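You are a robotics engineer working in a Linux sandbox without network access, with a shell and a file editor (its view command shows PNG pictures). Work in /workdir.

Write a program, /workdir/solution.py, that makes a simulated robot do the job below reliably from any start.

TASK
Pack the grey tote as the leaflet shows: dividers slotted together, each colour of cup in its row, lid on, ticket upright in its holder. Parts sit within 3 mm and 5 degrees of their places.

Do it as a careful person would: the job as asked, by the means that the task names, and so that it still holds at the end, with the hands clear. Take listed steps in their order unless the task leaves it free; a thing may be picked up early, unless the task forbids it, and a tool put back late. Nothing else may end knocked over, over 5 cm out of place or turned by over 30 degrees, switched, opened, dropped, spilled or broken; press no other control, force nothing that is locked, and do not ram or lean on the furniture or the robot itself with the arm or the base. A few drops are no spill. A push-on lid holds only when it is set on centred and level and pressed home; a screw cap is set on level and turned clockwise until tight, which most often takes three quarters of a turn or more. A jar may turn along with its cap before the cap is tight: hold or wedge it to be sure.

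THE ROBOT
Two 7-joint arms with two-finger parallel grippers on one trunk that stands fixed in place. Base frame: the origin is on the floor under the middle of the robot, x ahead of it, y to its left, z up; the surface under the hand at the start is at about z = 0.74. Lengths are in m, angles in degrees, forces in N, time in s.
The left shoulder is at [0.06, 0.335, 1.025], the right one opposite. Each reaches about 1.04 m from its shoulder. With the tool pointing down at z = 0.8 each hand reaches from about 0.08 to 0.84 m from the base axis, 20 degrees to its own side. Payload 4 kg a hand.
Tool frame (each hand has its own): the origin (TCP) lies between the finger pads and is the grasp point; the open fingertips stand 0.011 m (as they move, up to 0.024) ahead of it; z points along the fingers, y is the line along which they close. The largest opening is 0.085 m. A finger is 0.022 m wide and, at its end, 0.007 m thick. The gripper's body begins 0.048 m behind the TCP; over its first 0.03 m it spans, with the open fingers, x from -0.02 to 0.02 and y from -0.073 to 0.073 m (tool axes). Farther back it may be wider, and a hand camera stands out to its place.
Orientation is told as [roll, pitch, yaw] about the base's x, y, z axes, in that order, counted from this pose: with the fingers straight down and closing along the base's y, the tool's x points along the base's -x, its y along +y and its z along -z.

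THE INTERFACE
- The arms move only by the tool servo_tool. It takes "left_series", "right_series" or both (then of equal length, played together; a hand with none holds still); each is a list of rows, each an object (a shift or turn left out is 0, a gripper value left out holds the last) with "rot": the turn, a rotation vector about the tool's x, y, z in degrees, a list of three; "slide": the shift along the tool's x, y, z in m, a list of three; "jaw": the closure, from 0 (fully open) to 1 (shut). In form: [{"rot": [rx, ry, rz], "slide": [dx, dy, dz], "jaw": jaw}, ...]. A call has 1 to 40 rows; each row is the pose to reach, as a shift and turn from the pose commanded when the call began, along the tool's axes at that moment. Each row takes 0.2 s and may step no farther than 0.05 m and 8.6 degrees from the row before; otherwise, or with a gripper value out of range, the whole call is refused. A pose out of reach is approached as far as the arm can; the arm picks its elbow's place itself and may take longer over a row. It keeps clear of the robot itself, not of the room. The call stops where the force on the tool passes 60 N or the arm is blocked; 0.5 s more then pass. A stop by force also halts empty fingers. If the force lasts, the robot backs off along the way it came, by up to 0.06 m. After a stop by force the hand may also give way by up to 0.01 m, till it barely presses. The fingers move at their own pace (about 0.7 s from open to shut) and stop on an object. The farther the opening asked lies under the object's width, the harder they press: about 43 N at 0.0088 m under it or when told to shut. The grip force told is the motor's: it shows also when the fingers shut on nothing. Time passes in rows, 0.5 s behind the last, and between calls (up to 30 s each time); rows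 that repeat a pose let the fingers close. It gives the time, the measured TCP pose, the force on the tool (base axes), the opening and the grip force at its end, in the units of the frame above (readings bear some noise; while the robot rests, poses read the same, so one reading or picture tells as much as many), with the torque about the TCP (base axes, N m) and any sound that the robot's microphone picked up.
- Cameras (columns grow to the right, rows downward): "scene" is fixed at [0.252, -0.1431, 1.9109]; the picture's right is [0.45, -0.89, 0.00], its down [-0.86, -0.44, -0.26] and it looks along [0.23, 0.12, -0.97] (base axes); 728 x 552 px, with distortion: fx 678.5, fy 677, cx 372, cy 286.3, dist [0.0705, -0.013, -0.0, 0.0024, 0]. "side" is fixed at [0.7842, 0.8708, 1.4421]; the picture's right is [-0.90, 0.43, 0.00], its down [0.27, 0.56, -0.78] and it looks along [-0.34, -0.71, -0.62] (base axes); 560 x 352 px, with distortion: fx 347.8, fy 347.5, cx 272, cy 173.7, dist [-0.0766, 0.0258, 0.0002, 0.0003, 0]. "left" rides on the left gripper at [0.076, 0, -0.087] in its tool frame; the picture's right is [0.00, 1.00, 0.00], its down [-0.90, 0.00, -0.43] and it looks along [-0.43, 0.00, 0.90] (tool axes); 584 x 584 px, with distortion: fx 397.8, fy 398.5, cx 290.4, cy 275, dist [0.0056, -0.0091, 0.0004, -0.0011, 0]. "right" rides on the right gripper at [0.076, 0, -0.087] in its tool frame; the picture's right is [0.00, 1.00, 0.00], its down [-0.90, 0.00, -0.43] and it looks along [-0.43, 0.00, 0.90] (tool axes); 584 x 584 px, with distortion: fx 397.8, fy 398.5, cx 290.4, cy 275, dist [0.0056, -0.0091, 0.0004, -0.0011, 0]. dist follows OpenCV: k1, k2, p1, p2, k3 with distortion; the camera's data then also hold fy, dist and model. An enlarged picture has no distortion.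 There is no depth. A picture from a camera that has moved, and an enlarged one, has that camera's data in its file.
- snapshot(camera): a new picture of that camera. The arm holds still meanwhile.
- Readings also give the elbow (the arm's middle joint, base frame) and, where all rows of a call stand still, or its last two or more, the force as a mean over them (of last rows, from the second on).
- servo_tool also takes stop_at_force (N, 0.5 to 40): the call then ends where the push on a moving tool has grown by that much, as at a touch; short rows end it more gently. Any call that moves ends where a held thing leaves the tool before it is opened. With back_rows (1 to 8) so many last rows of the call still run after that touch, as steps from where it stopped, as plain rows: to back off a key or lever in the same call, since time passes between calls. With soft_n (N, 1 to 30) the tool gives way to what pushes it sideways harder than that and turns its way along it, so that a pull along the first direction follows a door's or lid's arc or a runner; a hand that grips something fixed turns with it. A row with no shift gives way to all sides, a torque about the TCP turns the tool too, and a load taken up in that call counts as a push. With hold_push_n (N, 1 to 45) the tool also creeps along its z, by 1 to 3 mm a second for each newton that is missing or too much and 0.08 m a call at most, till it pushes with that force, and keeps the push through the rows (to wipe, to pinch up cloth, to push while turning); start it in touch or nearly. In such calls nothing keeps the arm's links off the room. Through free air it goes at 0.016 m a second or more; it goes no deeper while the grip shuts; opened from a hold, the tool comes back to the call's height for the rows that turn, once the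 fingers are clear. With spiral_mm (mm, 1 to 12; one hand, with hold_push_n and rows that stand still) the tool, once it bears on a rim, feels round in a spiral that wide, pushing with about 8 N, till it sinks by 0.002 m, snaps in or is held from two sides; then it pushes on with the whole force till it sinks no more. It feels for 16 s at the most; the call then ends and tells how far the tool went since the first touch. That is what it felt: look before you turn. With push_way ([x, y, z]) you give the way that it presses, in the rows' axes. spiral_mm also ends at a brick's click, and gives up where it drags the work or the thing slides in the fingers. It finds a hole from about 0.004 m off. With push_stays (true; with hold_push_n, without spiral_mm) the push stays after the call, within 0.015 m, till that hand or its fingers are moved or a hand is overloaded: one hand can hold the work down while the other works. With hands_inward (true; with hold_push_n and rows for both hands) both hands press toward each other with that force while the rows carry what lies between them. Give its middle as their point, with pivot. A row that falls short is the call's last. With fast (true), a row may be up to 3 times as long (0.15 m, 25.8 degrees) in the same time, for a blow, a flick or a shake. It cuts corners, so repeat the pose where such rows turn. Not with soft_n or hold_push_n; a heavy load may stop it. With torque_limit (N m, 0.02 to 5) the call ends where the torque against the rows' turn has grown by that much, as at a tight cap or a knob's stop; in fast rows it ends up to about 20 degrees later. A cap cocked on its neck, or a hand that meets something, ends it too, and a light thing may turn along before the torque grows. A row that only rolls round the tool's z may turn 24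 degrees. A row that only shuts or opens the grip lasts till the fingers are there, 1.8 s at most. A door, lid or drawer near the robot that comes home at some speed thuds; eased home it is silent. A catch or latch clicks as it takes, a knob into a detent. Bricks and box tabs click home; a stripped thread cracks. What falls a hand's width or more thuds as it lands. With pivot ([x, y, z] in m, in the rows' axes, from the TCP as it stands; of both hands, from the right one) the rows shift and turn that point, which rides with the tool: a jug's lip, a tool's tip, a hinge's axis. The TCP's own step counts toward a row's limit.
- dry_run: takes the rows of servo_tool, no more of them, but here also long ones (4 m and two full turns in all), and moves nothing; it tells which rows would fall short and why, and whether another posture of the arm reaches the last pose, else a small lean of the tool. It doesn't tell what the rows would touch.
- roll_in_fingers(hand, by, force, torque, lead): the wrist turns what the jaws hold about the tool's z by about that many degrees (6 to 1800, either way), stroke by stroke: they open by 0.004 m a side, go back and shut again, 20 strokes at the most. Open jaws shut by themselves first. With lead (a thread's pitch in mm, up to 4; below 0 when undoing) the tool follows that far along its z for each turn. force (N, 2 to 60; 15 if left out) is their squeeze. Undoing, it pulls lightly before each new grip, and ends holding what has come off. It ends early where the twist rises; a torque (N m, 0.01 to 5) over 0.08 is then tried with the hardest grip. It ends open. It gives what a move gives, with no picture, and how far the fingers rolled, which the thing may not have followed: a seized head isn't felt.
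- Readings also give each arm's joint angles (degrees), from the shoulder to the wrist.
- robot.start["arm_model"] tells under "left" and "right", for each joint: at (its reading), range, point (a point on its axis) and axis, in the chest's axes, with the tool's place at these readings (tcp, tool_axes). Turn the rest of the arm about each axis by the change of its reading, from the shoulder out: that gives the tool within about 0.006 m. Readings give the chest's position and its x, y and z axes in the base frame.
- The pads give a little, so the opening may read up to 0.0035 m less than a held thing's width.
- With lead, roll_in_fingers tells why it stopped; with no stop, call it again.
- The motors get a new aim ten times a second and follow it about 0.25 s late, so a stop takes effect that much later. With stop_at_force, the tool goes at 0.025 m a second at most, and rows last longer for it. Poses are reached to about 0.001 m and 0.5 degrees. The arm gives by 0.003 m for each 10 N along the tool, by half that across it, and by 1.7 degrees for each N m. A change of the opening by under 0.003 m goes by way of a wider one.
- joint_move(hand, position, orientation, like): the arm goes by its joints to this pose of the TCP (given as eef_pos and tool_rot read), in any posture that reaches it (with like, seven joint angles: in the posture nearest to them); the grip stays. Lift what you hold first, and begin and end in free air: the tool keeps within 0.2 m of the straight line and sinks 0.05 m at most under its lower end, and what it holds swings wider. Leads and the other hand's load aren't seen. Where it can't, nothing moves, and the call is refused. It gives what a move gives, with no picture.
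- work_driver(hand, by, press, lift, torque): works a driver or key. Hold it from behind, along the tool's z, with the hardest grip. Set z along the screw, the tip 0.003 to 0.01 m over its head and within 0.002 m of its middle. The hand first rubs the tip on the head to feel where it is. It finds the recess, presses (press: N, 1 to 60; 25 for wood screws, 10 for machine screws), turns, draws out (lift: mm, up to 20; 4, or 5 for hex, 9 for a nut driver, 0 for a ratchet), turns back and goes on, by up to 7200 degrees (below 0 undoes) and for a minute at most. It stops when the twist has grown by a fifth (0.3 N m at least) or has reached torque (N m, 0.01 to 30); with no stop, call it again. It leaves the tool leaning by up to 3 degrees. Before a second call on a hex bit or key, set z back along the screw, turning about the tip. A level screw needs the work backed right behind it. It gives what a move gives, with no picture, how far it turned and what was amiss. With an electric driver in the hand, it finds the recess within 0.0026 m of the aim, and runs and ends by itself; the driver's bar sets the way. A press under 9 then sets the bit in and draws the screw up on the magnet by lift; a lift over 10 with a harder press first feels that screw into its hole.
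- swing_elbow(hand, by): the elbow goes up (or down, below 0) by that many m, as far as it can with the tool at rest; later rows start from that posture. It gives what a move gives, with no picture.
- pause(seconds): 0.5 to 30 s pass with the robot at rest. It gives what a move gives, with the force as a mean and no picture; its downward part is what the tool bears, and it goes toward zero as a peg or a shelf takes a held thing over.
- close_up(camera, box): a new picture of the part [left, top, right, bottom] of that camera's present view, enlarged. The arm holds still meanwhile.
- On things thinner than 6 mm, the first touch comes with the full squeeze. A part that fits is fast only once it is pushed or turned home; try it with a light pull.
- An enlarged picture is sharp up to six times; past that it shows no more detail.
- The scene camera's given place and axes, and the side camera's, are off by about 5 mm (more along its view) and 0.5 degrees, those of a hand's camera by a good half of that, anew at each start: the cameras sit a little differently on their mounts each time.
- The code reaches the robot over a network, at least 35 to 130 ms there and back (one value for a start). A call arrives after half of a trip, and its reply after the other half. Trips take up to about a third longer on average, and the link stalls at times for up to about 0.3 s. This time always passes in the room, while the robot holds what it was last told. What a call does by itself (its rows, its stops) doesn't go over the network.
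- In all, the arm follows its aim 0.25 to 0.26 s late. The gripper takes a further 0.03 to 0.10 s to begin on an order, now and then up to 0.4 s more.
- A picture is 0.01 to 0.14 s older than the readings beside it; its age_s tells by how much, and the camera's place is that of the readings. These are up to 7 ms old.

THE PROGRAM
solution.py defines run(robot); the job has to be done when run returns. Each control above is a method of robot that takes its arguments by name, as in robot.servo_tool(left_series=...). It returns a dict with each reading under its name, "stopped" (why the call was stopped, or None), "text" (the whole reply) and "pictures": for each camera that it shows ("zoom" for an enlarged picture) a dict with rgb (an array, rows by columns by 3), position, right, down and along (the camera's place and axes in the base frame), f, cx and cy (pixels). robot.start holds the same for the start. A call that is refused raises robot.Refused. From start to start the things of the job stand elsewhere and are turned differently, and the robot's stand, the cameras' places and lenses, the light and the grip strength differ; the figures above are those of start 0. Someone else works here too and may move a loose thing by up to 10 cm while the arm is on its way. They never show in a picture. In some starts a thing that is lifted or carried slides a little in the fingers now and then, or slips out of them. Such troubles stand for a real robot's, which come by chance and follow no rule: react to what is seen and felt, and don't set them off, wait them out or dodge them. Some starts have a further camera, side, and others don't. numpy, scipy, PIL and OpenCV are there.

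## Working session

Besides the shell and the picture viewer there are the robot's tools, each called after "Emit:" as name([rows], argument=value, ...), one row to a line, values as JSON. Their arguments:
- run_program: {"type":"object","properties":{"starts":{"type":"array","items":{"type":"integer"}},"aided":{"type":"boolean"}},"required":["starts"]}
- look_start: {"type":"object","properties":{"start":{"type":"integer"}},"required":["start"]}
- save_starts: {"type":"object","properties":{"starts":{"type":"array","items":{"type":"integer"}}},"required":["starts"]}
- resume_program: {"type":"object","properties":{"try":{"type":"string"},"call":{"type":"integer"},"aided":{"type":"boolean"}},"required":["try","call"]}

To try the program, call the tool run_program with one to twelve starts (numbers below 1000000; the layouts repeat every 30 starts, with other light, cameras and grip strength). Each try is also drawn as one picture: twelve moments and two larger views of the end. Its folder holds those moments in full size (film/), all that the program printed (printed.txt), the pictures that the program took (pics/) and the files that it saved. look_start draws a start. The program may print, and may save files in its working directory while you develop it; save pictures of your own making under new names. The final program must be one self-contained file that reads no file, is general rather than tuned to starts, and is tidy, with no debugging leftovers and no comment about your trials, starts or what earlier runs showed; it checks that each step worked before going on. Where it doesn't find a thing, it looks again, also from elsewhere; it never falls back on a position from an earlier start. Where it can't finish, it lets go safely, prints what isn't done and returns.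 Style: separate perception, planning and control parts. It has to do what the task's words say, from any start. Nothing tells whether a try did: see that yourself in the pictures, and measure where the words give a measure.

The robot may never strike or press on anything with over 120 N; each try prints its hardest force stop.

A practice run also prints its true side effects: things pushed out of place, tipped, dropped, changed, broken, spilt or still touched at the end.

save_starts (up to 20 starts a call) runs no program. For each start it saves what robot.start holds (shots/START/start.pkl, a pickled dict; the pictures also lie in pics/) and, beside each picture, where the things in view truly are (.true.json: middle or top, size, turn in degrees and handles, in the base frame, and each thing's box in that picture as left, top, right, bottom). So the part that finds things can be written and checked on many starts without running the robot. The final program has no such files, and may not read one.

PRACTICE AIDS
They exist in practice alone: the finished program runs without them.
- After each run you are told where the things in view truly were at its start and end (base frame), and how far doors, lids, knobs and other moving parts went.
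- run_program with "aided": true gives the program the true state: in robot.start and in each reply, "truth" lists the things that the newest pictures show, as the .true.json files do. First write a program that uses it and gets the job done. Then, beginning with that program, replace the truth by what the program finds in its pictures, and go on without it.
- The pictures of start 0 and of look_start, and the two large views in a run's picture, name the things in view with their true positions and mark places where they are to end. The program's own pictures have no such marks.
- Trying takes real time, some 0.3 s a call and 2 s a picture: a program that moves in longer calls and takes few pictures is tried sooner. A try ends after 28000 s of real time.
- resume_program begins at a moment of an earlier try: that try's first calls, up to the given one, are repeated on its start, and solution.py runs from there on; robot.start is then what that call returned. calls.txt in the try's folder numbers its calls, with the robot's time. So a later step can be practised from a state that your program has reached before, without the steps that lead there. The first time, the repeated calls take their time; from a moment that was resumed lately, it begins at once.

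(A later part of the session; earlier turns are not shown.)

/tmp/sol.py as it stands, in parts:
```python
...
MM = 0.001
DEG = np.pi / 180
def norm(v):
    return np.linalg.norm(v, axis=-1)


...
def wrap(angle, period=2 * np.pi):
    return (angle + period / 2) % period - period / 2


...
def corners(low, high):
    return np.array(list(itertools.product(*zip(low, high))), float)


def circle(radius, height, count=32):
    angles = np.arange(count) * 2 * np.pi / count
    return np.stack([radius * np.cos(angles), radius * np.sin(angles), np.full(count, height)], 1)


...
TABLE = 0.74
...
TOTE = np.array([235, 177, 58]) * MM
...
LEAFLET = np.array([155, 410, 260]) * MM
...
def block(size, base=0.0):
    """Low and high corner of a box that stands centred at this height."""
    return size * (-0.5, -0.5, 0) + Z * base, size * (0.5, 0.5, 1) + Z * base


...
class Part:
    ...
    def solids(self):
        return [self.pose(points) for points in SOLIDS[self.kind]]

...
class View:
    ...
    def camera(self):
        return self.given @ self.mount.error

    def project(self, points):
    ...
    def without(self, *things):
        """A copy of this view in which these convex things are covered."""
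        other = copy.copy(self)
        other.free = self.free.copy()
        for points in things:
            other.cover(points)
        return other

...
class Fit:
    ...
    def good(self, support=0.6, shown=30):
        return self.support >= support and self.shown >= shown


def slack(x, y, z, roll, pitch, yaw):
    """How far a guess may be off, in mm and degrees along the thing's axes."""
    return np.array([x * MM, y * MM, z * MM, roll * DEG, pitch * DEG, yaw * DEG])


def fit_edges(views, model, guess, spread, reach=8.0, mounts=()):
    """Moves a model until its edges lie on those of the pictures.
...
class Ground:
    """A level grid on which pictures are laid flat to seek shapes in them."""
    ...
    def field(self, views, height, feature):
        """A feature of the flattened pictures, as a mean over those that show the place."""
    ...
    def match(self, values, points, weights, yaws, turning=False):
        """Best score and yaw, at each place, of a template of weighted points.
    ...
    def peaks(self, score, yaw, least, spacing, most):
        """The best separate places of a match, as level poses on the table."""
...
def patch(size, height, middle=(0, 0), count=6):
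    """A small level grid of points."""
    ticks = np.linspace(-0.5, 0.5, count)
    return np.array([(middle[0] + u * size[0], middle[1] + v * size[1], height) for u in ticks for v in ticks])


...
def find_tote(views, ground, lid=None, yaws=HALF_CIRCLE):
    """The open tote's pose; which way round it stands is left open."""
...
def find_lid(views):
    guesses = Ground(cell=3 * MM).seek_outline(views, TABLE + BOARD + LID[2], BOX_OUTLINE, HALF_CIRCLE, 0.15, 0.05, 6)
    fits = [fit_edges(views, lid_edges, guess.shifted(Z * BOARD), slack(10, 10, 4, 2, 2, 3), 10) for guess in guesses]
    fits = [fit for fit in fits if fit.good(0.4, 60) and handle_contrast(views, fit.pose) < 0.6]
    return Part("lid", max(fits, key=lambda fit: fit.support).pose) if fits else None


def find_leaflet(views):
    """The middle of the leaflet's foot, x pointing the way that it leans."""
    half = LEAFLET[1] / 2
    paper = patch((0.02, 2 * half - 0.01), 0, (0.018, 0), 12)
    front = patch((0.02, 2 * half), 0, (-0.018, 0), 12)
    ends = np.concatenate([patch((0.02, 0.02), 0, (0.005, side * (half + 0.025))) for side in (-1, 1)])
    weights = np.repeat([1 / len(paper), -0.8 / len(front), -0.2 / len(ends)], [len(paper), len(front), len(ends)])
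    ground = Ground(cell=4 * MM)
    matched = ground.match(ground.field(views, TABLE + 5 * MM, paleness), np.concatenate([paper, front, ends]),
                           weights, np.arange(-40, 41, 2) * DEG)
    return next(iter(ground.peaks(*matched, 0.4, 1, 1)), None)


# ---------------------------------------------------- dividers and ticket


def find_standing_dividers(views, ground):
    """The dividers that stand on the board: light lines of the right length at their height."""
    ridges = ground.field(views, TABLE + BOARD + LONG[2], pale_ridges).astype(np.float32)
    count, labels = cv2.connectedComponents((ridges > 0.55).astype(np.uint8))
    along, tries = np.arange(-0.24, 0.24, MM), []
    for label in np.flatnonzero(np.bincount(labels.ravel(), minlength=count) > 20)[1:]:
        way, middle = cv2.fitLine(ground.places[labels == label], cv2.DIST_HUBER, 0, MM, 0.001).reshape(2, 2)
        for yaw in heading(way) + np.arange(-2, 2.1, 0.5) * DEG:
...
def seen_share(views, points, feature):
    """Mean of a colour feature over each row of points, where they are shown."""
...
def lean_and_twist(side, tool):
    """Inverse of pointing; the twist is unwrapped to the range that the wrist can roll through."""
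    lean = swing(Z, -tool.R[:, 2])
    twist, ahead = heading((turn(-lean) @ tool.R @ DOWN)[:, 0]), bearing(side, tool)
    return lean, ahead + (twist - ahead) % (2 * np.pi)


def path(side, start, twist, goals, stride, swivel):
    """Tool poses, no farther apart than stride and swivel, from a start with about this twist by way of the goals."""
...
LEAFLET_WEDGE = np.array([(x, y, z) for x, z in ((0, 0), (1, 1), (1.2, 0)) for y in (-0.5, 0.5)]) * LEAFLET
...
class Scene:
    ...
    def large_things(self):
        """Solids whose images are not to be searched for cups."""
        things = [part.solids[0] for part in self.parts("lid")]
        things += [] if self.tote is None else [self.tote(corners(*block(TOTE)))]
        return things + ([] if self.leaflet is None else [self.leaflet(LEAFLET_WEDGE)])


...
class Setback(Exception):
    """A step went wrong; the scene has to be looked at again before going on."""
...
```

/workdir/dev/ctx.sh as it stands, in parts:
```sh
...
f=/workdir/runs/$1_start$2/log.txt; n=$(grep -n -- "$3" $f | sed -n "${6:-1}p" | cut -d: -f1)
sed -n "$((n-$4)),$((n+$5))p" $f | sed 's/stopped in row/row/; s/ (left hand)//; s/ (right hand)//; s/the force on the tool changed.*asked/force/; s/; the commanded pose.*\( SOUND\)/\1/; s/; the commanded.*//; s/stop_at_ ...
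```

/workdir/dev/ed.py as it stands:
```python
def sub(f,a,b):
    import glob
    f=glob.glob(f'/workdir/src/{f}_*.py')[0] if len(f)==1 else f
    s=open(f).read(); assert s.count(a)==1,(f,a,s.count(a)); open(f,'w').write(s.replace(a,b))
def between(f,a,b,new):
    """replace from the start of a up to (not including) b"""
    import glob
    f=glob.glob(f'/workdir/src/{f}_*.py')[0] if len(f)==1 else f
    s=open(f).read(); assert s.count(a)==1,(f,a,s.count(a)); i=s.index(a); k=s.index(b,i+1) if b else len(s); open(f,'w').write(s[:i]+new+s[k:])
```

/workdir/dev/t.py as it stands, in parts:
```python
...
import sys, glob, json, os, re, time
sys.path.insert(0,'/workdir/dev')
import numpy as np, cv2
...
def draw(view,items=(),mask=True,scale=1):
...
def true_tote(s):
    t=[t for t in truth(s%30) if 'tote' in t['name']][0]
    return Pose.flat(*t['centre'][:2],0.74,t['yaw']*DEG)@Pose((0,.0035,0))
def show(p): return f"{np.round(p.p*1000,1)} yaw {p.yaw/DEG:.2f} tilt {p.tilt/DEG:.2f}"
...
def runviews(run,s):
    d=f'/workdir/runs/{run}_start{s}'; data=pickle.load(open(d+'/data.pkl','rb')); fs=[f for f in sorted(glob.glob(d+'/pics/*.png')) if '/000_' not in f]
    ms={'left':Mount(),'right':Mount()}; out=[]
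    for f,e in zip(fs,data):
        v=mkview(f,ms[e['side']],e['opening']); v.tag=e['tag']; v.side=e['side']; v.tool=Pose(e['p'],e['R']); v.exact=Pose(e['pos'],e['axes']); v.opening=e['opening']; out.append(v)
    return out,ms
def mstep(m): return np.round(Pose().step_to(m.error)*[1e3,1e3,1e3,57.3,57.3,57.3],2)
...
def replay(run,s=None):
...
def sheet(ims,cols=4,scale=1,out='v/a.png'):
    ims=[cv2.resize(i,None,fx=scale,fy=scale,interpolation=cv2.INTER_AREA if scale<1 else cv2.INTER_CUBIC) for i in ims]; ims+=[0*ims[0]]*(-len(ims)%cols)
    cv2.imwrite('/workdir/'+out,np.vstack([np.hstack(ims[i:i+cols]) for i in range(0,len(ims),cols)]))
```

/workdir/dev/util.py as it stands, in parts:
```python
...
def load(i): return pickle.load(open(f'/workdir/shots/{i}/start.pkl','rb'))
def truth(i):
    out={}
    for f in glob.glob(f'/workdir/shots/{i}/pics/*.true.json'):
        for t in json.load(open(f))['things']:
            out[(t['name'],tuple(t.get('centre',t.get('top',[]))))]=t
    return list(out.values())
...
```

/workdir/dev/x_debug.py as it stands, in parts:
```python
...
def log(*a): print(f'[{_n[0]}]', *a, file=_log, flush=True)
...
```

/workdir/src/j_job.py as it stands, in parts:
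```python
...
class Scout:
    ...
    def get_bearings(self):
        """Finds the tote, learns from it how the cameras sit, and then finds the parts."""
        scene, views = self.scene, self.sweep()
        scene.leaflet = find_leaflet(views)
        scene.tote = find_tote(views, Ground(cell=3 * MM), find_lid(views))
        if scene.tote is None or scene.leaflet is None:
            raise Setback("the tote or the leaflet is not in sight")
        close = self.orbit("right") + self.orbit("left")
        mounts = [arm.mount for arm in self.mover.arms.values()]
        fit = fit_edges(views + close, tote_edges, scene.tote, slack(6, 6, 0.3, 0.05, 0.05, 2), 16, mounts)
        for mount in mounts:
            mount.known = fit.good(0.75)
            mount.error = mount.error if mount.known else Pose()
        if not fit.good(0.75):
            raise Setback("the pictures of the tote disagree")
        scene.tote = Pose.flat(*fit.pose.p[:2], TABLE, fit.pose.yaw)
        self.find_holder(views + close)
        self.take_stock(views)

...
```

```bash
cd /workdir && grep -v "servo\|swing" runs/018_start122/log.txt | sed -n 1,60p | cut -c1-130; python3 - <<'E'
import sys; sys.path.insert(0,'dev')
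from t import *
for t in truth(2): print(t['name'], np.round(t.get('centre',t.get('top')),3), t.get('yaw'), t.get('size'))
E
```

```text
[0] STEP the first look round t=0 cpu=1
[10]    look 0 l begin/get_bearings/sweep
[12]    look 1 l begin/get_bearings/sweep
[14]    look 2 l begin/get_bearings/sweep
[16]    look 3 l begin/get_bearings/sweep
[19]    look 4 r begin/get_bearings/sweep
[21]    look 5 r begin/get_bearings/sweep
[23]    look 6 r begin/get_bearings/sweep
[25]    look 7 r begin/get_bearings/sweep
[28]    look 8 r begin/get_bearings/orbit
[30]    look 9 r begin/get_bearings/orbit
[32]    look 10 r begin/get_bearings/orbit
[34]    look 11 r begin/get_bearings/orbit
[36]    look 12 r begin/get_bearings/orbit
[38]    look 13 r begin/get_bearings/orbit
[43]    look 14 l begin/get_bearings/orbit
[45]    look 15 l begin/get_bearings/orbit
[47]    look 16 l begin/get_bearings/orbit
[49]    look 17 l begin/get_bearings/orbit
[51]    look 18 l begin/get_bearings/orbit
[53]    look 19 l begin/get_bearings/orbit
[53] STOCK long divider [520.6 369.6 747. ] yaw -89.7 tilt 0.1
[53] STOCK short divider [494.1 370.1 746.6] yaw 90.3 tilt 0.0
[53] STOCK long divider [547.1 369.8 747.2] yaw 90.2 tilt 0.0
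[53] STOCK short divider [440.7 406.9 746.4] yaw -89.8 tilt 0.1
[53] STOCK short divider [467.4 406.8 746.5] yaw -89.8 tilt 0.0
[53] STOCK ticket [440.8 259.8 747.7] yaw 93.3 tilt 0.9
[53] STOCK lid [671.5 360.3 745.4] yaw 90.1 tilt 0.3
[53] STOCK white cup [ 541.6 -493.   740. ] yaw 0.0 tilt 0.0
[53] STOCK white cup [ 705.8 -411.7  748. ] yaw 0.0 tilt 0.0
[53] STOCK green cup [ 559.9 -382.8  748. ] yaw 0.0 tilt 0.0
[53] STOCK white cup [447.1   0.1 740. ] yaw -0.0 tilt 0.0
[53] STOCK blue cup [ 803.  -308.8  761.6] yaw 0.1 tilt 87.8
[53] STOCK blue cup [ 507.9 -286.9  748. ] yaw 0.0 tilt 0.0
[53] STOCK blue cup [ 481.3 -421.9  748. ] yaw -0.0 tilt 0.0
[53] STOCK white cup [ 930.9 -579.7  764.6] yaw -0.0 tilt 87.0
[53] STOCK green cup [ 460.  -196.9  748. ] yaw 0.0 tilt 0.0
[53] STOCK white cup [838.4  -6.7 764.4] yaw -180.0 tilt 87.0
[53] STOCK flats 78 cloth 18083 tote [609.2  55.6 740. ] yaw -101.8 tilt 0.0
[53] STEP a long divider t=216 cpu=45
[56]    look 20 l fill/choose/look_again/sweep
[58]    look 21 l fill/choose/look_again/sweep
[60]    look 22 l fill/choose/look_again/sweep
[62]    look 23 l fill/choose/look_again/sweep
[66]    look 24 r fill/choose/look_again/sweep
[68]    look 25 r fill/choose/look_again/sweep
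[70]    look 26 r fill/choose/look_again/sweep
[72]    look 27 r fill/choose/look_again/sweep
[72] TOTE [609.5  55.4 740. ] yaw -101.9 tilt 0.0
[72] STOCK long divider [548.4 369.8 747.6] yaw -89.6 tilt 0.0
[72] STOCK short divider [468.3 407.  748. ] yaw -89.4 tilt 0.0
[72] STOCK short divider [495.3 369.4 747.7] yaw -89.7 tilt 0.0
[72] STOCK short divider [441.7 407.1 747.8] yaw -89.5 tilt 0.0
[72] STOCK long divider [521.8 369.8 747.7] yaw -89.6 tilt 0.0
[72] STOCK ticket [443.1 258.  748. ] yaw 91.0 tilt 0.7
[72] STOCK lid [672.7 359.9 748.2] yaw 90.4 tilt 0.3
[72] STOCK white cup [ 541.4 -492.4  740. ] yaw -0.0 tilt 0.0
[72] STOCK green cup [ 559.8 -382.3  748. ] yaw 0.0 tilt 0.0
[72] STOCK white cup [ 706.4 -411.1  747.9] yaw -0.0 tilt 0.0
[72] STOCK blue cup [ 480.6 -421.4  748. ] yaw 0.0 tilt 0.0
grey tote [0.6  0.06 0.77] -102.0 [0.235, 0.184, 0.058]
long divider [0.52 0.37 0.77] -90.0 [0.228, 0.003, 0.036]
long divider [0.55 0.37 0.77] -90.0 [0.228, 0.003, 0.036]
short divider [0.44 0.41 0.77] -90.0 [0.17, 0.003, 0.036]
short divider [0.47 0.41 0.77] -90.0 [0.17, 0.003, 0.036]
short divider [0.49 0.37 0.77] -90.0 [0.17, 0.003, 0.036]
white tasting cup [ 0.7  -0.41  0.77] -27.0 [0.046, 0.046, 0.046]
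white tasting cup [ 0.53 -0.12  0.76] 4.0 [0.046, 0.046, 0.046]
white tasting cup [0.45 0.   0.76] -168.0 [0.046, 0.046, 0.046]
white tasting cup [ 0.54 -0.49  0.76] -169.0 [0.046, 0.046, 0.046]
green tasting cup [ 0.64 -0.14  0.76] 29.0 [0.046, 0.046, 0.046]
green tasting cup [ 0.62 -0.27  0.77] 31.0 [0.046, 0.046, 0.046]
green tasting cup [ 0.56 -0.38  0.77] 142.0 [0.046, 0.046, 0.046]
green tasting cup [ 0.46 -0.2   0.77] -149.0 [0.046, 0.046, 0.046]
blue tasting cup [ 0.48 -0.42  0.77] 2.0 [0.046, 0.046, 0.046]
blue tasting cup [ 0.71 -0.13  0.76] 4.0 [0.046, 0.046, 0.046]
```

```bash
cd /workdir && python3 - <<'E'
import sys; sys.path.insert(0,'dev')
from t import *
R=replay('018',122)
v=R[20]; sc=v.scene
print(show(sc.leaflet))
R2=replay('016',122); print(show(R2[len(R2)-1].scene.leaflet))
ims=[]
for i in range(8):
    v=R[i]; im=draw(v,mask=False)
    for p in v.project(sc.leaflet(LEAFLET_WEDGE)): cv2.circle(im,(int(p[0]),int(p[1])),5,(0,0,255),2)
    ims.append(im)
sheet(ims,4,0.6)
E
```

```text
[528. -48. 740.] yaw -8.00 tilt 0.00
[788.  48. 740.] yaw -4.00 tilt 0.00
```

View /workdir/v/a.png

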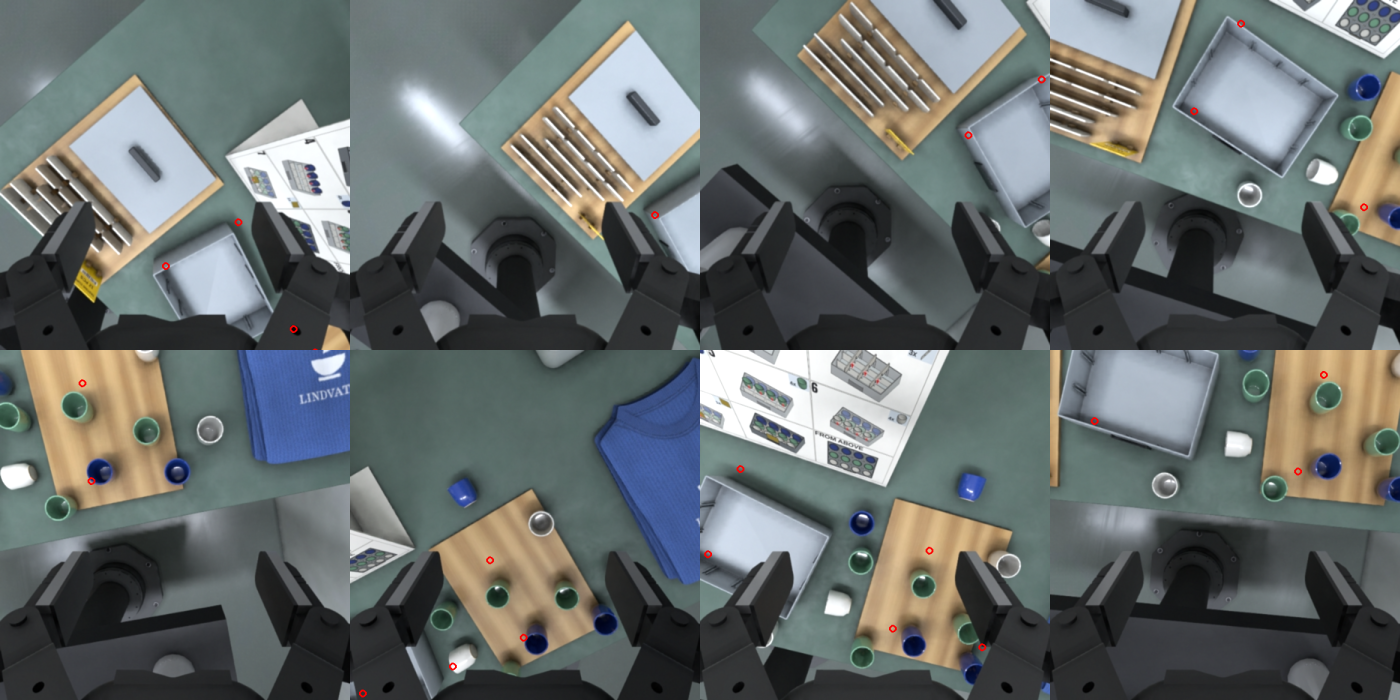

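```bash
cd /workdir && python3 - <<'E'
import sys; sys.path.insert(0,'dev')
from ed import *
between('c','def find_leaflet','# ---------------------------------------------------- dividers and ticket','''def find_leaflet(views):
    """The middle of the leaflet's foot, x pointing the way that it leans."""
    white = np.percentile([view.rgb.min(-1) for view in views], 98)

    def paperiness(rgb):
        return np.clip((rgb.min(-1) / white - 0.55) / 0.25, 0, 1)

    half = LEAFLET[1] / 2
    paper = patch((0.02, 2 * half - 0.01), 0, (0.018, 0), 12)
    front = patch((0.02, 2 * half), 0, (-0.018, 0), 12)
    ends = np.concatenate([patch((0.02, 0.02), 0, (0.005, side * (half + 0.025))) for side in (-1, 1)])
    weights = np.repeat([1 / len(paper), -0.8 / len(front), -0.2 / len(ends)], [len(paper), len(front), len(ends)])
    ground = Ground(cell=4 * MM)
    matched = ground.match(ground.field(views, TABLE + 5 * MM, paperiness), np.concatenate([paper, front, ends]),
                           weights, np.arange(-40, 41, 2) * DEG)
    print('   peak', round(matched[0].max(),2), 'white', white, end=' ')
    face = np.array([(up, y, up) for up in np.linspace(0.05, 0.5, 8) for y in np.linspace(-0.48, 0.48, 20)]) * LEAFLET
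    print([(np.round(f.p[:2],2).tolist(), round(float(seen_share(views, f(face)[None], paperiness)[0]),2)) for f in ground.peaks(*matched, 0.25, 0.1, 4)])
    return next((foot for foot in ground.peaks(*matched, 0.3, 0.1, 4)
                 if seen_share(views, foot(face)[None], paperiness)[0] > 0.45), None)


''')
E
python3 - <<'E'
import sys; sys.path.insert(0,'/workdir/dev')
from t import *
for d in sorted(glob.glob('/workdir/runs/01[5678]_start*')):
    run,s=re.match(r'.*/(\d+)_start(\d+)',d).groups()
    try: R=replay(run,s)
    except Exception as e: continue
    data=pickle.load(open(d+'/data.pkl','rb'))
    idx=[i for i,e in enumerate(data) if 'get_bearings/sweep' in e['tag']][-8:]
    if len(idx)<6: continue
    vs=[R[i] for i in idx]; sc=R[len(R)-1].scene
    if sc.tote is None: continue
    print(run,s,'old',np.round(sc.leaflet.p[:2],3),end=' ')
    hid=[sc.tote(corners(*block(TOTE)))]
    l=find_leaflet([v.without(*hid) for v in vs]); print('      new',l and show(l))
E
```

```text
015 0 old [0.75 0.05]    peak 0.72 white 155.15369 [([0.75, 0.06], 0.68), ([0.75, -0.04], 0.48), ([0.86, 0.06], 0.73), ([0.53, 0.39], 0.57)]
      new [752.  64. 740.] yaw 0.00 tilt 0.00
015 1 old [0.81 0.01]    peak 0.74 white 157.66812 [([0.81, 0.01], 0.66), ([0.8, -0.09], 0.57), ([0.83, 0.13], 0.61), ([0.71, 0.29], 0.53)]
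      new [808.   8. 740.] yaw -6.00 tilt 0.00
015 4 old [ 0.86 -0.01]    peak 0.82 white 164.69446 [([0.86, -0.02], 0.77), ([0.37, 0.36], 0.38), ([0.86, -0.12], 0.58), ([0.87, 0.11], 0.62)]
      new [860. -16. 740.] yaw -2.00 tilt 0.00
015 6 old [ 0.87 -0.11]    peak 0.75 white 148.47804 [([0.87, -0.1], 0.7), ([0.67, 0.27], 0.4), ([0.87, 0.0], 0.61), ([0.75, 0.4], 0.59)]
      new [872. -96. 740.] yaw 2.00 tilt 0.00
016 120 old [0.76 0.04]    peak 0.65 white 162.14621 [([0.75, 0.05], 0.69), ([0.76, 0.15], 0.57), ([0.75, -0.06], 0.47), ([0.64, 0.28], 0.5)]
      new [752.  48. 740.] yaw 0.00 tilt 0.00
016 121 old [0.81 0.02]    peak 0.74 white 144.41776 [([0.81, 0.01], 0.67), ([0.64, 0.45], 0.62), ([0.68, 0.36], 0.55), ([0.88, -0.06], 0.73)]
      new [812.  12. 740.] yaw -8.00 tilt 0.00
016 122 old [0.79 0.05]    peak 0.71 white 189.58974 [([0.79, 0.05], 0.76), ([0.8, 0.16], 0.59), ([0.58, 0.42], 0.6), ([0.59, 0.28], 0.66)]
      new [788.  48. 740.] yaw -2.00 tilt 0.00
016 125 old [ 0.84 -0.02]    peak 0.77 white 173.10289 [([0.84, -0.03], 0.72), ([0.85, -0.13], 0.51), ([0.83, 0.14], 0.62), ([0.95, -0.13], 0.73)]
      new [840. -32. 740.] yaw 4.00 tilt 0.00
016 126 old [ 0.88 -0.1 ]    peak 0.76 white 140.48788 [([0.88, -0.11], 0.68), ([0.87, 0.0], 0.61), ([0.69, 0.3], 0.57), ([0.88, -0.21], 0.52)]
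      new [ 876. -108.  740.] yaw 2.00 tilt 0.00
016 127 old [0.72 0.08]    peak 0.72 white 169.70529 [([0.72, 0.08], 0.65), ([0.72, -0.02], 0.48), ([0.71, 0.2], 0.59), ([0.71, 0.3], 0.5)]
      new [716.  84. 740.] yaw 2.00 tilt 0.00
016 128 old [0.71 0.01]    peak 0.68 white 148.86646 [([0.7, 0.0], 0.68), ([0.48, 0.3], 0.54), ([0.71, -0.1], 0.5), ([0.48, 0.4], 0.61)]
      new [704.   4. 740.] yaw 2.00 tilt 0.00
016 129 old [0.8  0.08]    peak 0.7 white 152.3761 [([0.8, 0.06], 0.68), ([0.8, 0.18], 0.58), ([0.9, 0.03], 0.8), ([0.7, 0.39], 0.54)]
      new [800.  60. 740.] yaw 2.00 tilt 0.00
016 131 old [ 0.88 -0.04]    peak 0.8 white 173.92368 [([0.88, -0.04], 0.73), ([0.89, 0.07], 0.64), ([0.86, -0.14], 0.57), ([0.38, 0.38], 0.31)]
      new [876. -36. 740.] yaw -8.00 tilt 0.00
016 132 old [0.77 0.1 ]    peak 0.75 white 164.9794 [([0.77, 0.1], 0.69), ([0.88, 0.19], 0.73), ([0.77, 0.21], 0.54), ([0.77, -0.0], 0.49)]
      new [768. 104. 740.] yaw 0.00 tilt 0.00
018 122 old [ 0.53 -0.05]    peak 0.71 white 200.76866 [([0.79, 0.05], 0.67), ([0.8, 0.16], 0.6), ([0.59, 0.42], 0.56), ([0.59, 0.28], 0.64)]
      new [788.  48. 740.] yaw -4.00 tilt 0.00
018 123 old [ 0.8  -0.08]    peak 0.79 white 195.23961 [([0.79, -0.08], 0.7), ([0.8, -0.18], 0.46), ([0.79, 0.03], 0.61), ([0.79, 0.14], 0.5)]
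      new [792. -84. 740.] yaw 0.00 tilt 0.00
018 125 old [ 0.84 -0.02]    peak 0.77 white 175.32968 [([0.84, -0.02], 0.7), ([0.85, -0.12], 0.55), ([0.84, 0.14], 0.56), ([0.95, -0.13], 0.76)]
      new [844. -16. 740.] yaw 2.00 tilt 0.00
018 127 old [0.72 0.08]    peak 0.7 white 164.82928 [([0.72, 0.08], 0.7), ([0.71, 0.2], 0.56), ([0.72, -0.02], 0.46), ([0.7, 0.32], 0.57)]
      new [720.  76. 740.] yaw 2.00 tilt 0.00
018 129 old [0.8  0.08]    peak 0.72 white 153.40073 [([0.8, 0.06], 0.7), ([0.8, 0.18], 0.62), ([0.9, 0.0], 0.8), ([0.72, 0.33], 0.64)]
      new [800.  60. 740.] yaw 2.00 tilt 0.00
018 130 old [ 0.77 -0.01]    peak 0.72 white 201.30696 [([0.77, -0.01], 0.68), ([0.78, 0.09], 0.59), ([0.76, -0.11], 0.52), ([0.9, -0.04], 0.71)]
      new [768. -12. 740.] yaw -6.00 tilt 0.00
018 131 old [ 0.88 -0.04]    peak 0.82 white 164.66258 [([0.88, -0.04], 0.74), ([0.89, 0.07], 0.65), ([0.86, -0.14], 0.59), ([0.72, 0.25], 0.62)]
      new [876. -36. 740.] yaw -8.00 tilt 0.00
018 132 old [0.77 0.1 ]    peak 0.74 white 159.41185 [([0.77, 0.1], 0.75), ([0.77, 0.0], 0.52), ([0.77, 0.21], 0.53), ([0.89, 0.1], 0.8)]
      new [768. 104. 740.] yaw 0.00 tilt 0.00
```

```bash
cd /workdir && python3 - <<'E'
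import sys; sys.path.insert(0,'dev')
from ed import *
sub('c',"""    print('   peak', round(matched[0].max(),2), 'white', white, end=' ')\n""","")
between('c',"    print([(np.round(f.p[:2]","    return next((foot","")
sub('c',"ground.peaks(*matched, 0.3, 0.1, 4)\n                 if seen_share(views, foot(face)[None], paperiness)[0] > 0.45)","ground.peaks(*matched, 0.45, 0.1, 3)\n                 if seen_share(views, foot(face)[None], paperiness)[0] > 0.5)")
between('j',"        scene.leaflet = find_leaflet(views)","        close = self.orbit",'''        lid = find_lid(views)
        scene.tote, scene.loose = find_tote(views, Ground(cell=3 * MM), lid), [lid] if lid else []
        scene.leaflet = scene.leaflet or find_leaflet([view.without(*scene.large_things()) for view in views])
        if scene.tote is None or scene.leaflet is None:
            raise Setback("the tote or the leaflet is not in sight")
''')
E
grep -l "left the tool" runs/*/log.txt | while read f; do echo "== $f"; grep -n -B4 "left the tool" $f | sed 's/stopped in row/row/; s/ (left hand)//; s/ (right hand)//; s/; the commanded.*//' | cut -c1-170 | head -14; done | head -120
```

```text
== runs/015_start0/log.txt
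78-[53]    servo l 4  [492.6 365.8 814.6] w12.3 el1 F [ 0.6  0.4 -0.2]  
79-[54]    servo l 2 {'stop_at_force': 6} [492.8 365.5 784.9] w12.3 el1 F [ 0.2 -0.3  0.3]  
80-[54] LOWER left 0.3
81-[55]    servo l 1  [492.8 365.5 785.1] w2.8 el1 F [-0.8 -0.6  0.1]  
82:[56]    servo l 7  [492.6 366.  855.9] w0.0 el1 F [-0.7 -0.9  0.6] STOP row 7: the held thing left the tool
== runs/015_start4/log.txt
214-[151]    servo l 2 {'stop_at_force': 6} [502.9 362.8 786.3] w11.8 el21 F [-0.6 -0.7 -0.4]  
215-[151] LOWER left 0.2
216-[152]    servo l 1  [503.1 362.6 786.5] w11.8 el21 F [-0.5  0.  -0.5]  
217-[153]    servo l 1  [503.1 362.5 786.6] w2.7 el22 F [-0.5  0.3 -0.3]  
218:[154]    servo l 7  [502.2 362.5 867.1] w0.0 el21 F [ 0.3 -0.4 -0.3] STOP row 7: the held thing left the tool
== runs/016_start126/log.txt
868-[641]    servo l 1  [781.  297.  787.4] w33.8 el29 F [-0.4  0.1  0.3]  
869-[642]    servo l 1  [781.  296.7 787.5] w14.1 el29 F [ 0.5 -0.2  0.5]  
870-[643]    servo l 7  [780.5 296.9 870.7] w14.1 el29 F [ 0.1 -0.1 -2.1]  
871-[644]    swing l 0  [780.7 296.9 870.7] w14.1 el12 F [ 0.4 -0.6 -1.2]  
872:[645]    servo l 16  [768.4 254.6 940.9] w5.8 el6 F [-0.8 -0.7 -0.4] STOP row 8: the held thing left the tool
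== runs/018_start127/log.txt
88-[62]    servo l 1  [422.2 411.1 783.5] w12.3 el8 F [-0.1 -0.5 -0.5]  
89-[63]    servo l 1  [422.4 411.  784.8] w12.8 el8 F [ 0.  -0.2 -0.2]  
90-[64]    servo l 1  [422.4 410.8 784.9] w2.8 el7 F [-0.4  0.3  0.1]  
91-[64] GRIP 2.8
92:[65]    servo l 7  [422.8 411.3 868. ] w0.1 el8 F [ 0.7  0.  -0.4] STOP row 7: the held thing left the tool
```

```bash
cd /workdir && cat > dev/drift.py <<'E'
import sys,re,glob,numpy as np
for d in sorted(glob.glob(f'/workdir/runs/{sys.argv[1]}_start*')):
    last=None; step=''; out=[]; first=None
    for l in open(d+'/log.txt'):
        if ' TAKE ' in l: step=l.split('TAKE ')[1].split(' [')[0]
        m=re.search(r'^\[(\d+)\] TOTE \[\s*(\S+)\s+(\S+).*yaw (\S+)',l)
        if m:
            p=np.array([float(m[2]),float(m[3]),float(m[4])]); first=p if first is None else first
            if last is not None and (np.linalg.norm((p-last)[:2])>1.3 or abs(p[2]-last[2])>0.7): out.append(f"{m[1]}:{step[:9]} {np.round(p-last,1).tolist()}")
            last=p
    if last is not None: print(d[-12:],'total',np.round(last-first,1),' | '.join(out))
E
python3 dev/drift.py 018
```

```text
018_start122 total [-1.5  0.4  0.2] 130: [1.5, 0.8, -0.1] | 152: [-2.7, -1.1, 0.0] | 172: [1.3, 1.0, 0.1]
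018_start123 total [  7.  -10.7   0.5] 104:long divi [3.0, -2.6, 0.0] | 159:long divi [2.3, -1.5, -0.2] | 176:short div [0.0, 1.4, 0.0] | 185:short div [1.5, -1.7, -0.1] | 214:short div [0.8, -1.3, 0.0] | 231:short div [-1.2, 0.7, 0.1] | 240:short div [0.9, -1.5, -0.1] | 383:green cup [-1.3, 0.1, 0.1] | 621:white cup [-1.5, -1.2, 0.0] | 742:lid [1.7, -1.5, -0.1] | 839:ticket [1.3, 1.1, 0.0] | 853:ticket [-1.6, -1.3, 0.0] | 932:ticket [-1.2, -0.6, 0.0] | 969:ticket [-1.2, -0.5, 0.1] | 985:ticket [1.3, 0.3, -0.1]
018_start125 total [ 1.9 10.1 -1. ] 79:long divi [-1.7, 1.0, 0.0] | 142:short div [-1.4, 0.8, 0.0] | 198:short div [0.1, 1.6, 0.0] | 254:blue cup [-1.5, 0.5, 0.1] | 272:blue cup [3.5, -1.2, -0.1] | 294:blue cup [-0.8, -1.6, 0.0] | 350:green cup [0.5, 1.7, 0.0] | 454:green cup [1.4, -0.3, 0.0] | 498:white cup [-1.9, 0.2, 0.0] | 579:white cup [-1.7, 0.9, 0.2] | 609:white cup [2.3, 0.2, -0.1] | 648:lid [1.3, 0.5, 0.0] | 704:ticket [0.6, 1.2, 0.0]
018_start127 total [ 1.8 -0.8 -0.1] 113:long divi [1.4, -0.6, -0.2]
018_start129 total [-3.5 -9.6  0.2] 140:short div [-0.8, -2.4, 0.0] | 165:short div [-0.1, -2.0, 0.0] | 190:short div [-0.1, -3.6, 0.1] | 230:blue cup [1.0, 0.9, -0.2] | 294:green cup [-1.1, 0.7, 0.2] | 423:white cup [-1.9, -0.8, 0.7] | 491:white cup [0.7, -1.2, -0.2] | 598:ticket [-0.6, -1.8, 0.2]
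018_start130 total [ 4.1 -1.5  0.2] 80:long divi [1.3, 0.2, 0.1] | 92:long divi [-1.3, 0.3, -0.1] | 106:long divi [2.0, -0.6, 0.0] | 163:short div [2.2, -1.7, 0.0] | 189:short div [1.7, 0.5, -0.2] | 515:lid [1.3, -0.3, 0.0]
018_start131 total [ 6.9 -0.1 -0.1] 75:long divi [1.7, -0.5, -0.1] | 107:long divi [2.4, -0.1, -0.2] | 145:short div [0.8, 1.1, 0.3] | 174:short div [1.2, -0.5, 0.2]
018_start132 total [-2.1  6.1 -0.6] 74:long divi [-1.1, 0.9, 0.1] | 165:short div [-0.2, 2.5, -0.5] | 514:white cup [1.1, -0.9, -0.1]
```

```bash
cd /workdir && awk -F'[][]' '$2>=120 && $2<=196' runs/018_start129/log.txt | sed 's/stopped in row/row/; s/ (left hand)//; s/ (right hand)//; s/the force on the tool changed.*asked/force/; s/; the commanded.*//; s/stop_at_force/saf/; s/    servo/ s/' | grep -v "look " | sed -n 8,82p | cut -c1-125
```

```text
[125] s l 16  [557.9 288.9 868.5] w2.6 el15 F [ 0.3 -0.2 -0.5]  
[126] s l 11  [629.9 142.5 867.1] w2.6 el33 F [-0.6 -0.3 -0.7]  
[127] TOTE [631.1 142.9 740. ] yaw 170.0 tilt 0.0
[128] s l 2  [629.8 142.6 844.4] w2.6 el32 F [-0.9 -0.2 -0.2]  
[129] s l 1  [629.6 142.6 844.2] w2.6 el32 F [-0.2 -0.4 -0.3]  
[130] s l 1  [630.6 143.  845.4] w2.6 el32 F [0.2 0.5 0.6]  
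[131] s l 4 {'saf': 15} [631.2 142.2 780.8] w2.6 el31 F [0.3 0.  4.2]  
[131] LOWER left 2.3
[132] s l 6 {'hold_push_n': 15} [631.5 142.2 780.7] w2.6 el31 F [-5.6  1.7 15.4]  
[133] s l 1  [631.3 142.2 780.8] w2.6 el31 F [1.2 0.3 3.9]  
[133] PRESS 780.7
[134] s l 1  [630.3 142.  778.6] w12.1 el31 F [-0.5  0.  -0.4]  
[135] s l 7  [629.  142.2 853.2] w12.1 el30 F [-0.5  0.  -0.4]  
[136]    swing l 0  [629.3 141.9 853.7] w12.1 el11 F [ 0.5 -0.3 -0.4]  
[137] s l 13  [525.  130.7 937.3] w12.1 el2 F [ 0.1 -0.6 -0.4]  
[139] s l 16  [ 627.   197.7 1054.6] w12.1 el8 F [0.6 0.8 0.7]  
[140] TOTE [630.3 140.5 740. ] yaw 170.0 tilt 0.0
[140] PACKED short divider [ 0.1  0.  -0.5  0.   0.   0. ]
[140] STEP a short divider t=352 cpu=46
[140] TAKE short divider [479.4 503.1 747.3] yaw 87.1 tilt 0.0 left cost 1.75 free 0.012 pitch -0
[141] s l 15  [424.9 504.4 963.1] w12.1 el2 F [-0.2  0.   0.1]  
[142] MEASURE short divider [478.8 502.9 748.1] yaw 87.1 tilt 0.0 shift [-0.6 -0.2  0.8]
[143] s l 15  [477.6 502.9 854.8] w12.1 el20 F [-0.2 -0.9  0.9]  
[144] MEASURE short divider [479.2 502.9 748. ] yaw 86.9 tilt 0.0 shift [ 0.3  0.  -0.1]
[145] s l 4  [477.5 502.5 814.9] w12.1 el19 F [ 0.2 -0.8 -0.6]  
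[146] s l 1  [478.3 502.8 814.1] w12.1 el18 F [ 0.5  0.  -0.4]  
[147] s l 2 {'saf': 6} [478.3 502.5 784.9] w12.1 el19 F [-1.5 -0.3 -0.1]  
[147] LOWER left 0.4
[148] s l 1  [478.6 502.4 785.3] w12.1 el18 F [-0.1  0.  -0.4]  
[149] s l 1  [479.6 502.7 784.1] w12.1 el19 F [ 0.1 -1.2  0.2]  
[150] s l 1  [479.3 502.9 784.3] w2.7 el19 F [0.1 0.4 0.1]  
[150] GRIP 2.7
[151] s l 7  [478.2 501.8 867.5] w2.7 el19 F [-0.3 -0.3  0.2]  
[152] s l 16  [602.1 282.3 865.7] w2.7 el2 F [ 0.  -0.2  1.1]  
[153] s l 11  [686.1 131.2 863.7] w2.7 el12 F [ 0.  -0.3  0.1]  
[154] TOTE [629.3 141.1 740. ] yaw 170.0 tilt 0.0
[155] s l 2  [684.5 131.  842.9] w2.7 el12 F [ 1.2  0.6 -0.1]  
[156] s l 1  [685.6 131.4 842.8] w2.7 el13 F [ 0.1  0.  -0.4]  
[157] s l 4 {'saf': 15} [686.7 130.8 780.4] w2.7 el13 F [-1.5  0.5  5.2]  
[157] LOWER left 1.9
[158] s l 6 {'hold_push_n': 15} [687.1 130.7 780.5] w2.7 el13 F [-3.8  1.4 15.1]  
[159] s l 1  [687.1 130.7 780.5] w2.7 el12 F [-1.2 -1.1  4.1]  
[159] PRESS 780.5
[160] s l 1  [687.  130.8 780.3] w12.0 el13 F [-1.1  0.3 -0.1]  
[161] s l 7  [687.2 130.8 852. ] w12.0 el13 F [0.  0.  0.5]  
[162] s l 13  [580.7 120.4 934.6] w12.0 el4 F [-0.4  0.9 -0.1]  
[164] s l 16  [ 625.7  196.2 1053.6] w12.0 el12 F [ 0.3  0.3 -0.2]  
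[165] TOTE [629.2 139.1 740. ] yaw 170.0 tilt 0.0
[165] PACKED short divider [ 0.1  0.  -0.4  0.  -0.1  0. ]
[165] STEP a short divider t=402 cpu=48
[165] TAKE short divider [504.  464.5 747.3] yaw 87.1 tilt 0.0 left cost 0.71 free 0.012 pitch -0
[166] s l 14  [451.3 471.  962. ] w12.0 el1 F [ 0.  -0.4  0.3]  
[167] MEASURE short divider [503.1 464.  747.8] yaw 87.1 tilt 0.0 shift [-0.9 -0.5  0.5]
[168] s l 16  [503.7 464.7 852.7] w12.0 el16 F [-0.1  0.3  0.9]  
[169] MEASURE short divider [503.7 463.9 748.1] yaw 87.0 tilt 0.0 shift [ 0.6 -0.1  0.2]
[170] s l 4  [503.  464.1 813. ] w12.0 el16 F [-0.4  0.1  0. ]  
[171] s l 2 {'saf': 6} [503.9 464.4 783.1] w12.0 el16 F [-0.1  0.3  0.1]  
[171] LOWER left -1.5
[172] s l 1  [503.7 464.5 783.9] w12.0 el17 F [ 0. -1.  0.]  
[173] s l 1  [503.7 464.5 783.8] w12.0 el16 F [ 0.  -1.2 -0.2]  
[174] s l 1  [504.2 463.5 785. ] w12.0 el16 F [ 0.5 -0.5 -1. ]  
[175] s l 1  [503.8 464.6 785. ] w12.0 el17 F [-0.3  0.   0.6]  
[176] s l 1  [503.4 463.8 783.5] w12.0 el15 F [-0.2  0.1  0.1]  
[177] s l 1  [503.1 463.9 784.7] w12.0 el15 F [ 0.7 -0.6 -0.1]  
[178] s l 1  [503.1 463.7 784.5] w2.6 el15 F [ 0.5 -0.9  0.2]  
[178] GRIP 2.6
[179] s l 7  [502.3 462.9 867.6] w2.6 el16 F [-0.2 -0.1  0. ]  
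[180] s l 16  [542.9 275.  867.2] w2.6 el2 F [-0.1 -0.5 -1.4]  
[181] s l 11  [571.5 149.1 868.3] w2.6 el16 F [ 0.  -1.2 -0.4]  
[182] TOTE [629.  139.7 740. ] yaw 169.9 tilt 0.0
[183] s l 2  [571.2 149.3 845. ] w2.6 el16 F [0.4 0.6 0.6]  
[184] s l 4 {'saf': 15} [572.1 147.8 780.3] w3.3 el15 F [-0.5 -0.5  3.5]  
[184] LOWER left 1.8
[185] s l 6 {'hold_push_n': 15} [572.4 147.7 780.2] w3.3 el16 F [-4.6  1.6 14.4]  
[186] s l 1  [572.3 147.8 780.3] w3.3 el16 F [ 0.7 -0.9  1.8]  
```

```bash
cd /workdir && cat > dev/divbias.py <<'E'
import sys; sys.path.insert(0,'/workdir/dev')
from t import *
for d in sorted(glob.glob(f'/workdir/runs/{sys.argv[1]}_start*')):
    s=int(d.split('start')[1]); T=[t for t in truth(s%30) if 'divider' in t['name']]; out=[]; tt=true_tote(s); first=None
    for l in open(d+'/log.txt'):
        m=re.search(r'MEASURE (\w+ divider) \[\s*(\S+)\s+(\S+)\s+(\S+?)\s*\]',l)
        if m:
            p=np.array([float(m[2]),float(m[3])]); t=min(T,key=lambda t:norm(np.array(t['centre'][:2])*1000-p)); e=p-np.array(t['centre'][:2])*1000
            out.append(f"{e[1]:.1f}")
        m=re.search(r'TOTE \[\s*(\S+)\s+(\S+).*yaw (\S+)',l)
        if m and first is None: first=np.array([float(m[1]),float(m[2])])
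    if first is not None: print(s,'tote',np.round(tt.p[:2]*1000,1),'err',np.round(first-tt.p[:2]*1000,1),'div y err',' '.join(out))
print(T[0])
E
python3 dev/divbias.py 018; ls runs/018_start129
```

```text
122 tote [608.4  56.3] err [ 1.1 -0.9] div y err 
123 tote [567.  -37.7] err [-0.5 -2.2] div y err -1.5 -1.6 -0.9 -1.0 -2.1 -2.2 -1.2 -1.3 -1.4 -1.5 -1.9 -2.1
125 tote [600.7  59.6] err [-0.   1.1] div y err 2.3 2.3 0.9 1.0 0.8 0.9 1.4 0.9 1.2 1.2 0.0 -0.2
127 tote [523.5  70. ] err [-0.8 -0.2] div y err -1.0 -1.0 -0.8 -0.8
129 tote [630.4 144.6] err [-0.3 -1.5] div y err -0.6 -0.6 -1.2 -1.2 -0.6 -1.2 -1.1 -1.1 -1.0 -1.1
130 tote [490.6 -50.3] err [-0.1 -0.2] div y err -0.3 -0.3 -0.1 -0.2 -0.8 -0.8 -0.9 -0.3 -0.6 -0.4
131 tote [706.1 -52.5] err [ 0.7 -0. ] div y err -0.5 0.5 0.5 0.2 0.2 -0.1 0.1 0.1 -0.7 0.1
132 tote [576.9 204.5] err [-0.3  0. ] div y err 1.1 1.2 0.8 0.9 0.5 0.7 1.2 1.3 1.0 0.6
{'name': 'long divider', 'centre': [0.479, 0.514, 0.766], 'size': [0.228, 0.003, 0.036], 'yaw': -94.0, 'tilt': 0, 'foot_top_z': [0.748, 0.784], 'box': [299, 159, 569, 192]}
calls.txt
data.pkl
film
film.png
log.txt
pics
printed.txt
solution.py
```

```bash
cd /workdir && cat > dev/resid.py <<'E'
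import sys; sys.path.insert(0,'/workdir/dev')
from t import *
for s in sys.argv[2:]:
    s=int(s); R=replay(sys.argv[1],s); tt=true_tote(s); print(s,'true',show(tt))
    for i in range(len(R)):
        v=R[i]
        if 'orbit' not in v.tag and 'sweep' not in v.tag and 'bring' not in v.tag: continue
        if v.load: v=v.without(v.tool(v.load.solids[0]))
        f=fit_edges([v],tote_edges,tt,slack(3,3,0.1,0.03,0.03,1),8)
        if f.good(0.6,90):
            e=(f.pose.p-tt.p)*1000; lean,tw=lean_and_twist(v.side,v.tool)
            print(' ',i,v.side[0],v.tag[-6:],f'tw {tw/DEG:4.0f} lean {norm(lean)/DEG:3.0f} d {norm(v.camera.p-tt.p):.2f} err',np.round(e[:2],1),f'yaw {wrap(f.pose.yaw-tt.yaw)/DEG:.2f} sup {f.support:.2f} n {f.shown}')
        if 'bring' in v.tag: break
    for side in ('left','right'): print(side,[mstep(R[k].mount) for k in (14,8) if R[k].side==side])
E
python3 dev/resid.py 018 129 123
```

```text
129 true [630.4 144.6 740. ] yaw 170.00 tilt 0.00
  3 l /sweep tw  201 lean  19 d 0.50 err [-0.2 -0.7] yaw 0.11 sup 1.00 n 177
  8 r /orbit tw  265 lean  13 d 0.32 err [ 0.6 -1.1] yaw 0.07 sup 0.71 n 196
  9 r /orbit tw  266 lean  44 d 0.38 err [ 0.1 -1.6] yaw 0.13 sup 1.00 n 161
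  10 r /orbit tw  220 lean  13 d 0.30 err [ 0.1 -0.5] yaw 0.07 sup 0.71 n 173
  11 r /orbit tw  220 lean  24 d 0.48 err [ 0.1 -0.8] yaw 0.09 sup 1.00 n 204
  12 r /orbit tw  175 lean  17 d 0.39 err [-0.3 -0.5] yaw 0.09 sup 1.00 n 204
  13 r /orbit tw  175 lean  13 d 0.32 err [ 0.5 -0.7] yaw 0.02 sup 1.00 n 151
  15 l /orbit tw  155 lean  31 d 0.38 err [-0.3 -1.5] yaw 0.18 sup 0.87 n 149
  16 l /orbit tw  162 lean  13 d 0.30 err [-0.1 -1. ] yaw 0.19 sup 0.67 n 140
  17 l /orbit tw  162 lean  13 d 0.48 err [-0.2 -0.7] yaw 0.10 sup 1.00 n 204
  18 l /orbit tw  121 lean  42 d 0.39 err [-1.1  0.1] yaw 0.19 sup 0.64 n 161
left [array([ 2.85,  2.58, -5.07,  0.11,  0.03, -0.11])]
right [array([ 0.91,  0.75, -4.37, -0.01,  0.01, -0.25])]
123 true [567.  -37.7 740. ] yaw -17.00 tilt 0.00
  3 l /sweep tw  201 lean  18 d 0.50 err [-0.4 -1.3] yaw -0.13 sup 1.00 n 142
  6 l /sweep tw  236 lean  25 d 0.72 err [-0.2 -0.5] yaw -0.09 sup 0.90 n 110
  8 l /sweep tw  230 lean  26 d 0.71 err [-0.9 -0.1] yaw -0.06 sup 0.98 n 92
  9 l /sweep tw  229 lean  26 d 0.53 err [ 0.  -1.4] yaw -0.06 sup 1.00 n 122
  12 r /sweep tw  177 lean  34 d 0.47 err [-0.4 -1.3] yaw -0.00 sup 1.00 n 144
  13 r /sweep tw  190 lean  32 d 0.50 err [-0.3 -1.5] yaw -0.01 sup 1.00 n 134
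  15 r /orbit tw  230 lean  43 d 0.39 err [-0.9 -2.2] yaw -0.03 sup 0.71 n 161
  17 r /orbit tw  210 lean  13 d 0.48 err [-0.3 -1.4] yaw -0.01 sup 1.00 n 204
  18 r /orbit tw  171 lean  30 d 0.39 err [-0.5 -1.3] yaw -0.02 sup 1.00 n 161
  19 r /orbit tw  120 lean  13 d 0.32 err [-0.8 -1.4] yaw -0.15 sup 0.76 n 179
  20 l /orbit tw  211 lean  13 d 0.32 err [ 0.3 -2.2] yaw -0.12 sup 0.61 n 173
  21 l /orbit tw  164 lean  22 d 0.38 err [-0.6 -1.7] yaw -0.10 sup 0.99 n 204
  22 l /orbit tw  144 lean  13 d 0.29 err [-0.  -1.4] yaw -0.20 sup 0.79 n 145
  23 l /orbit tw  144 lean  13 d 0.48 err [-0.3 -1.6] yaw -0.08 sup 1.00 n 204
  24 l /orbit tw  102 lean  43 d 0.38 err [-0.1 -0.9] yaw 0.00 sup 1.00 n 161
  25 l /orbit tw   54 lean  13 d 0.31 err [-0.7 -1.6] yaw 0.03 sup 0.73 n 182
left [array([ 2.31,  2.18,  2.97, -0.11, -0.34, -0.18])]
right [array([ 1.57,  0.2 , -6.14, -0.06,  0.22,  0.18])]
```

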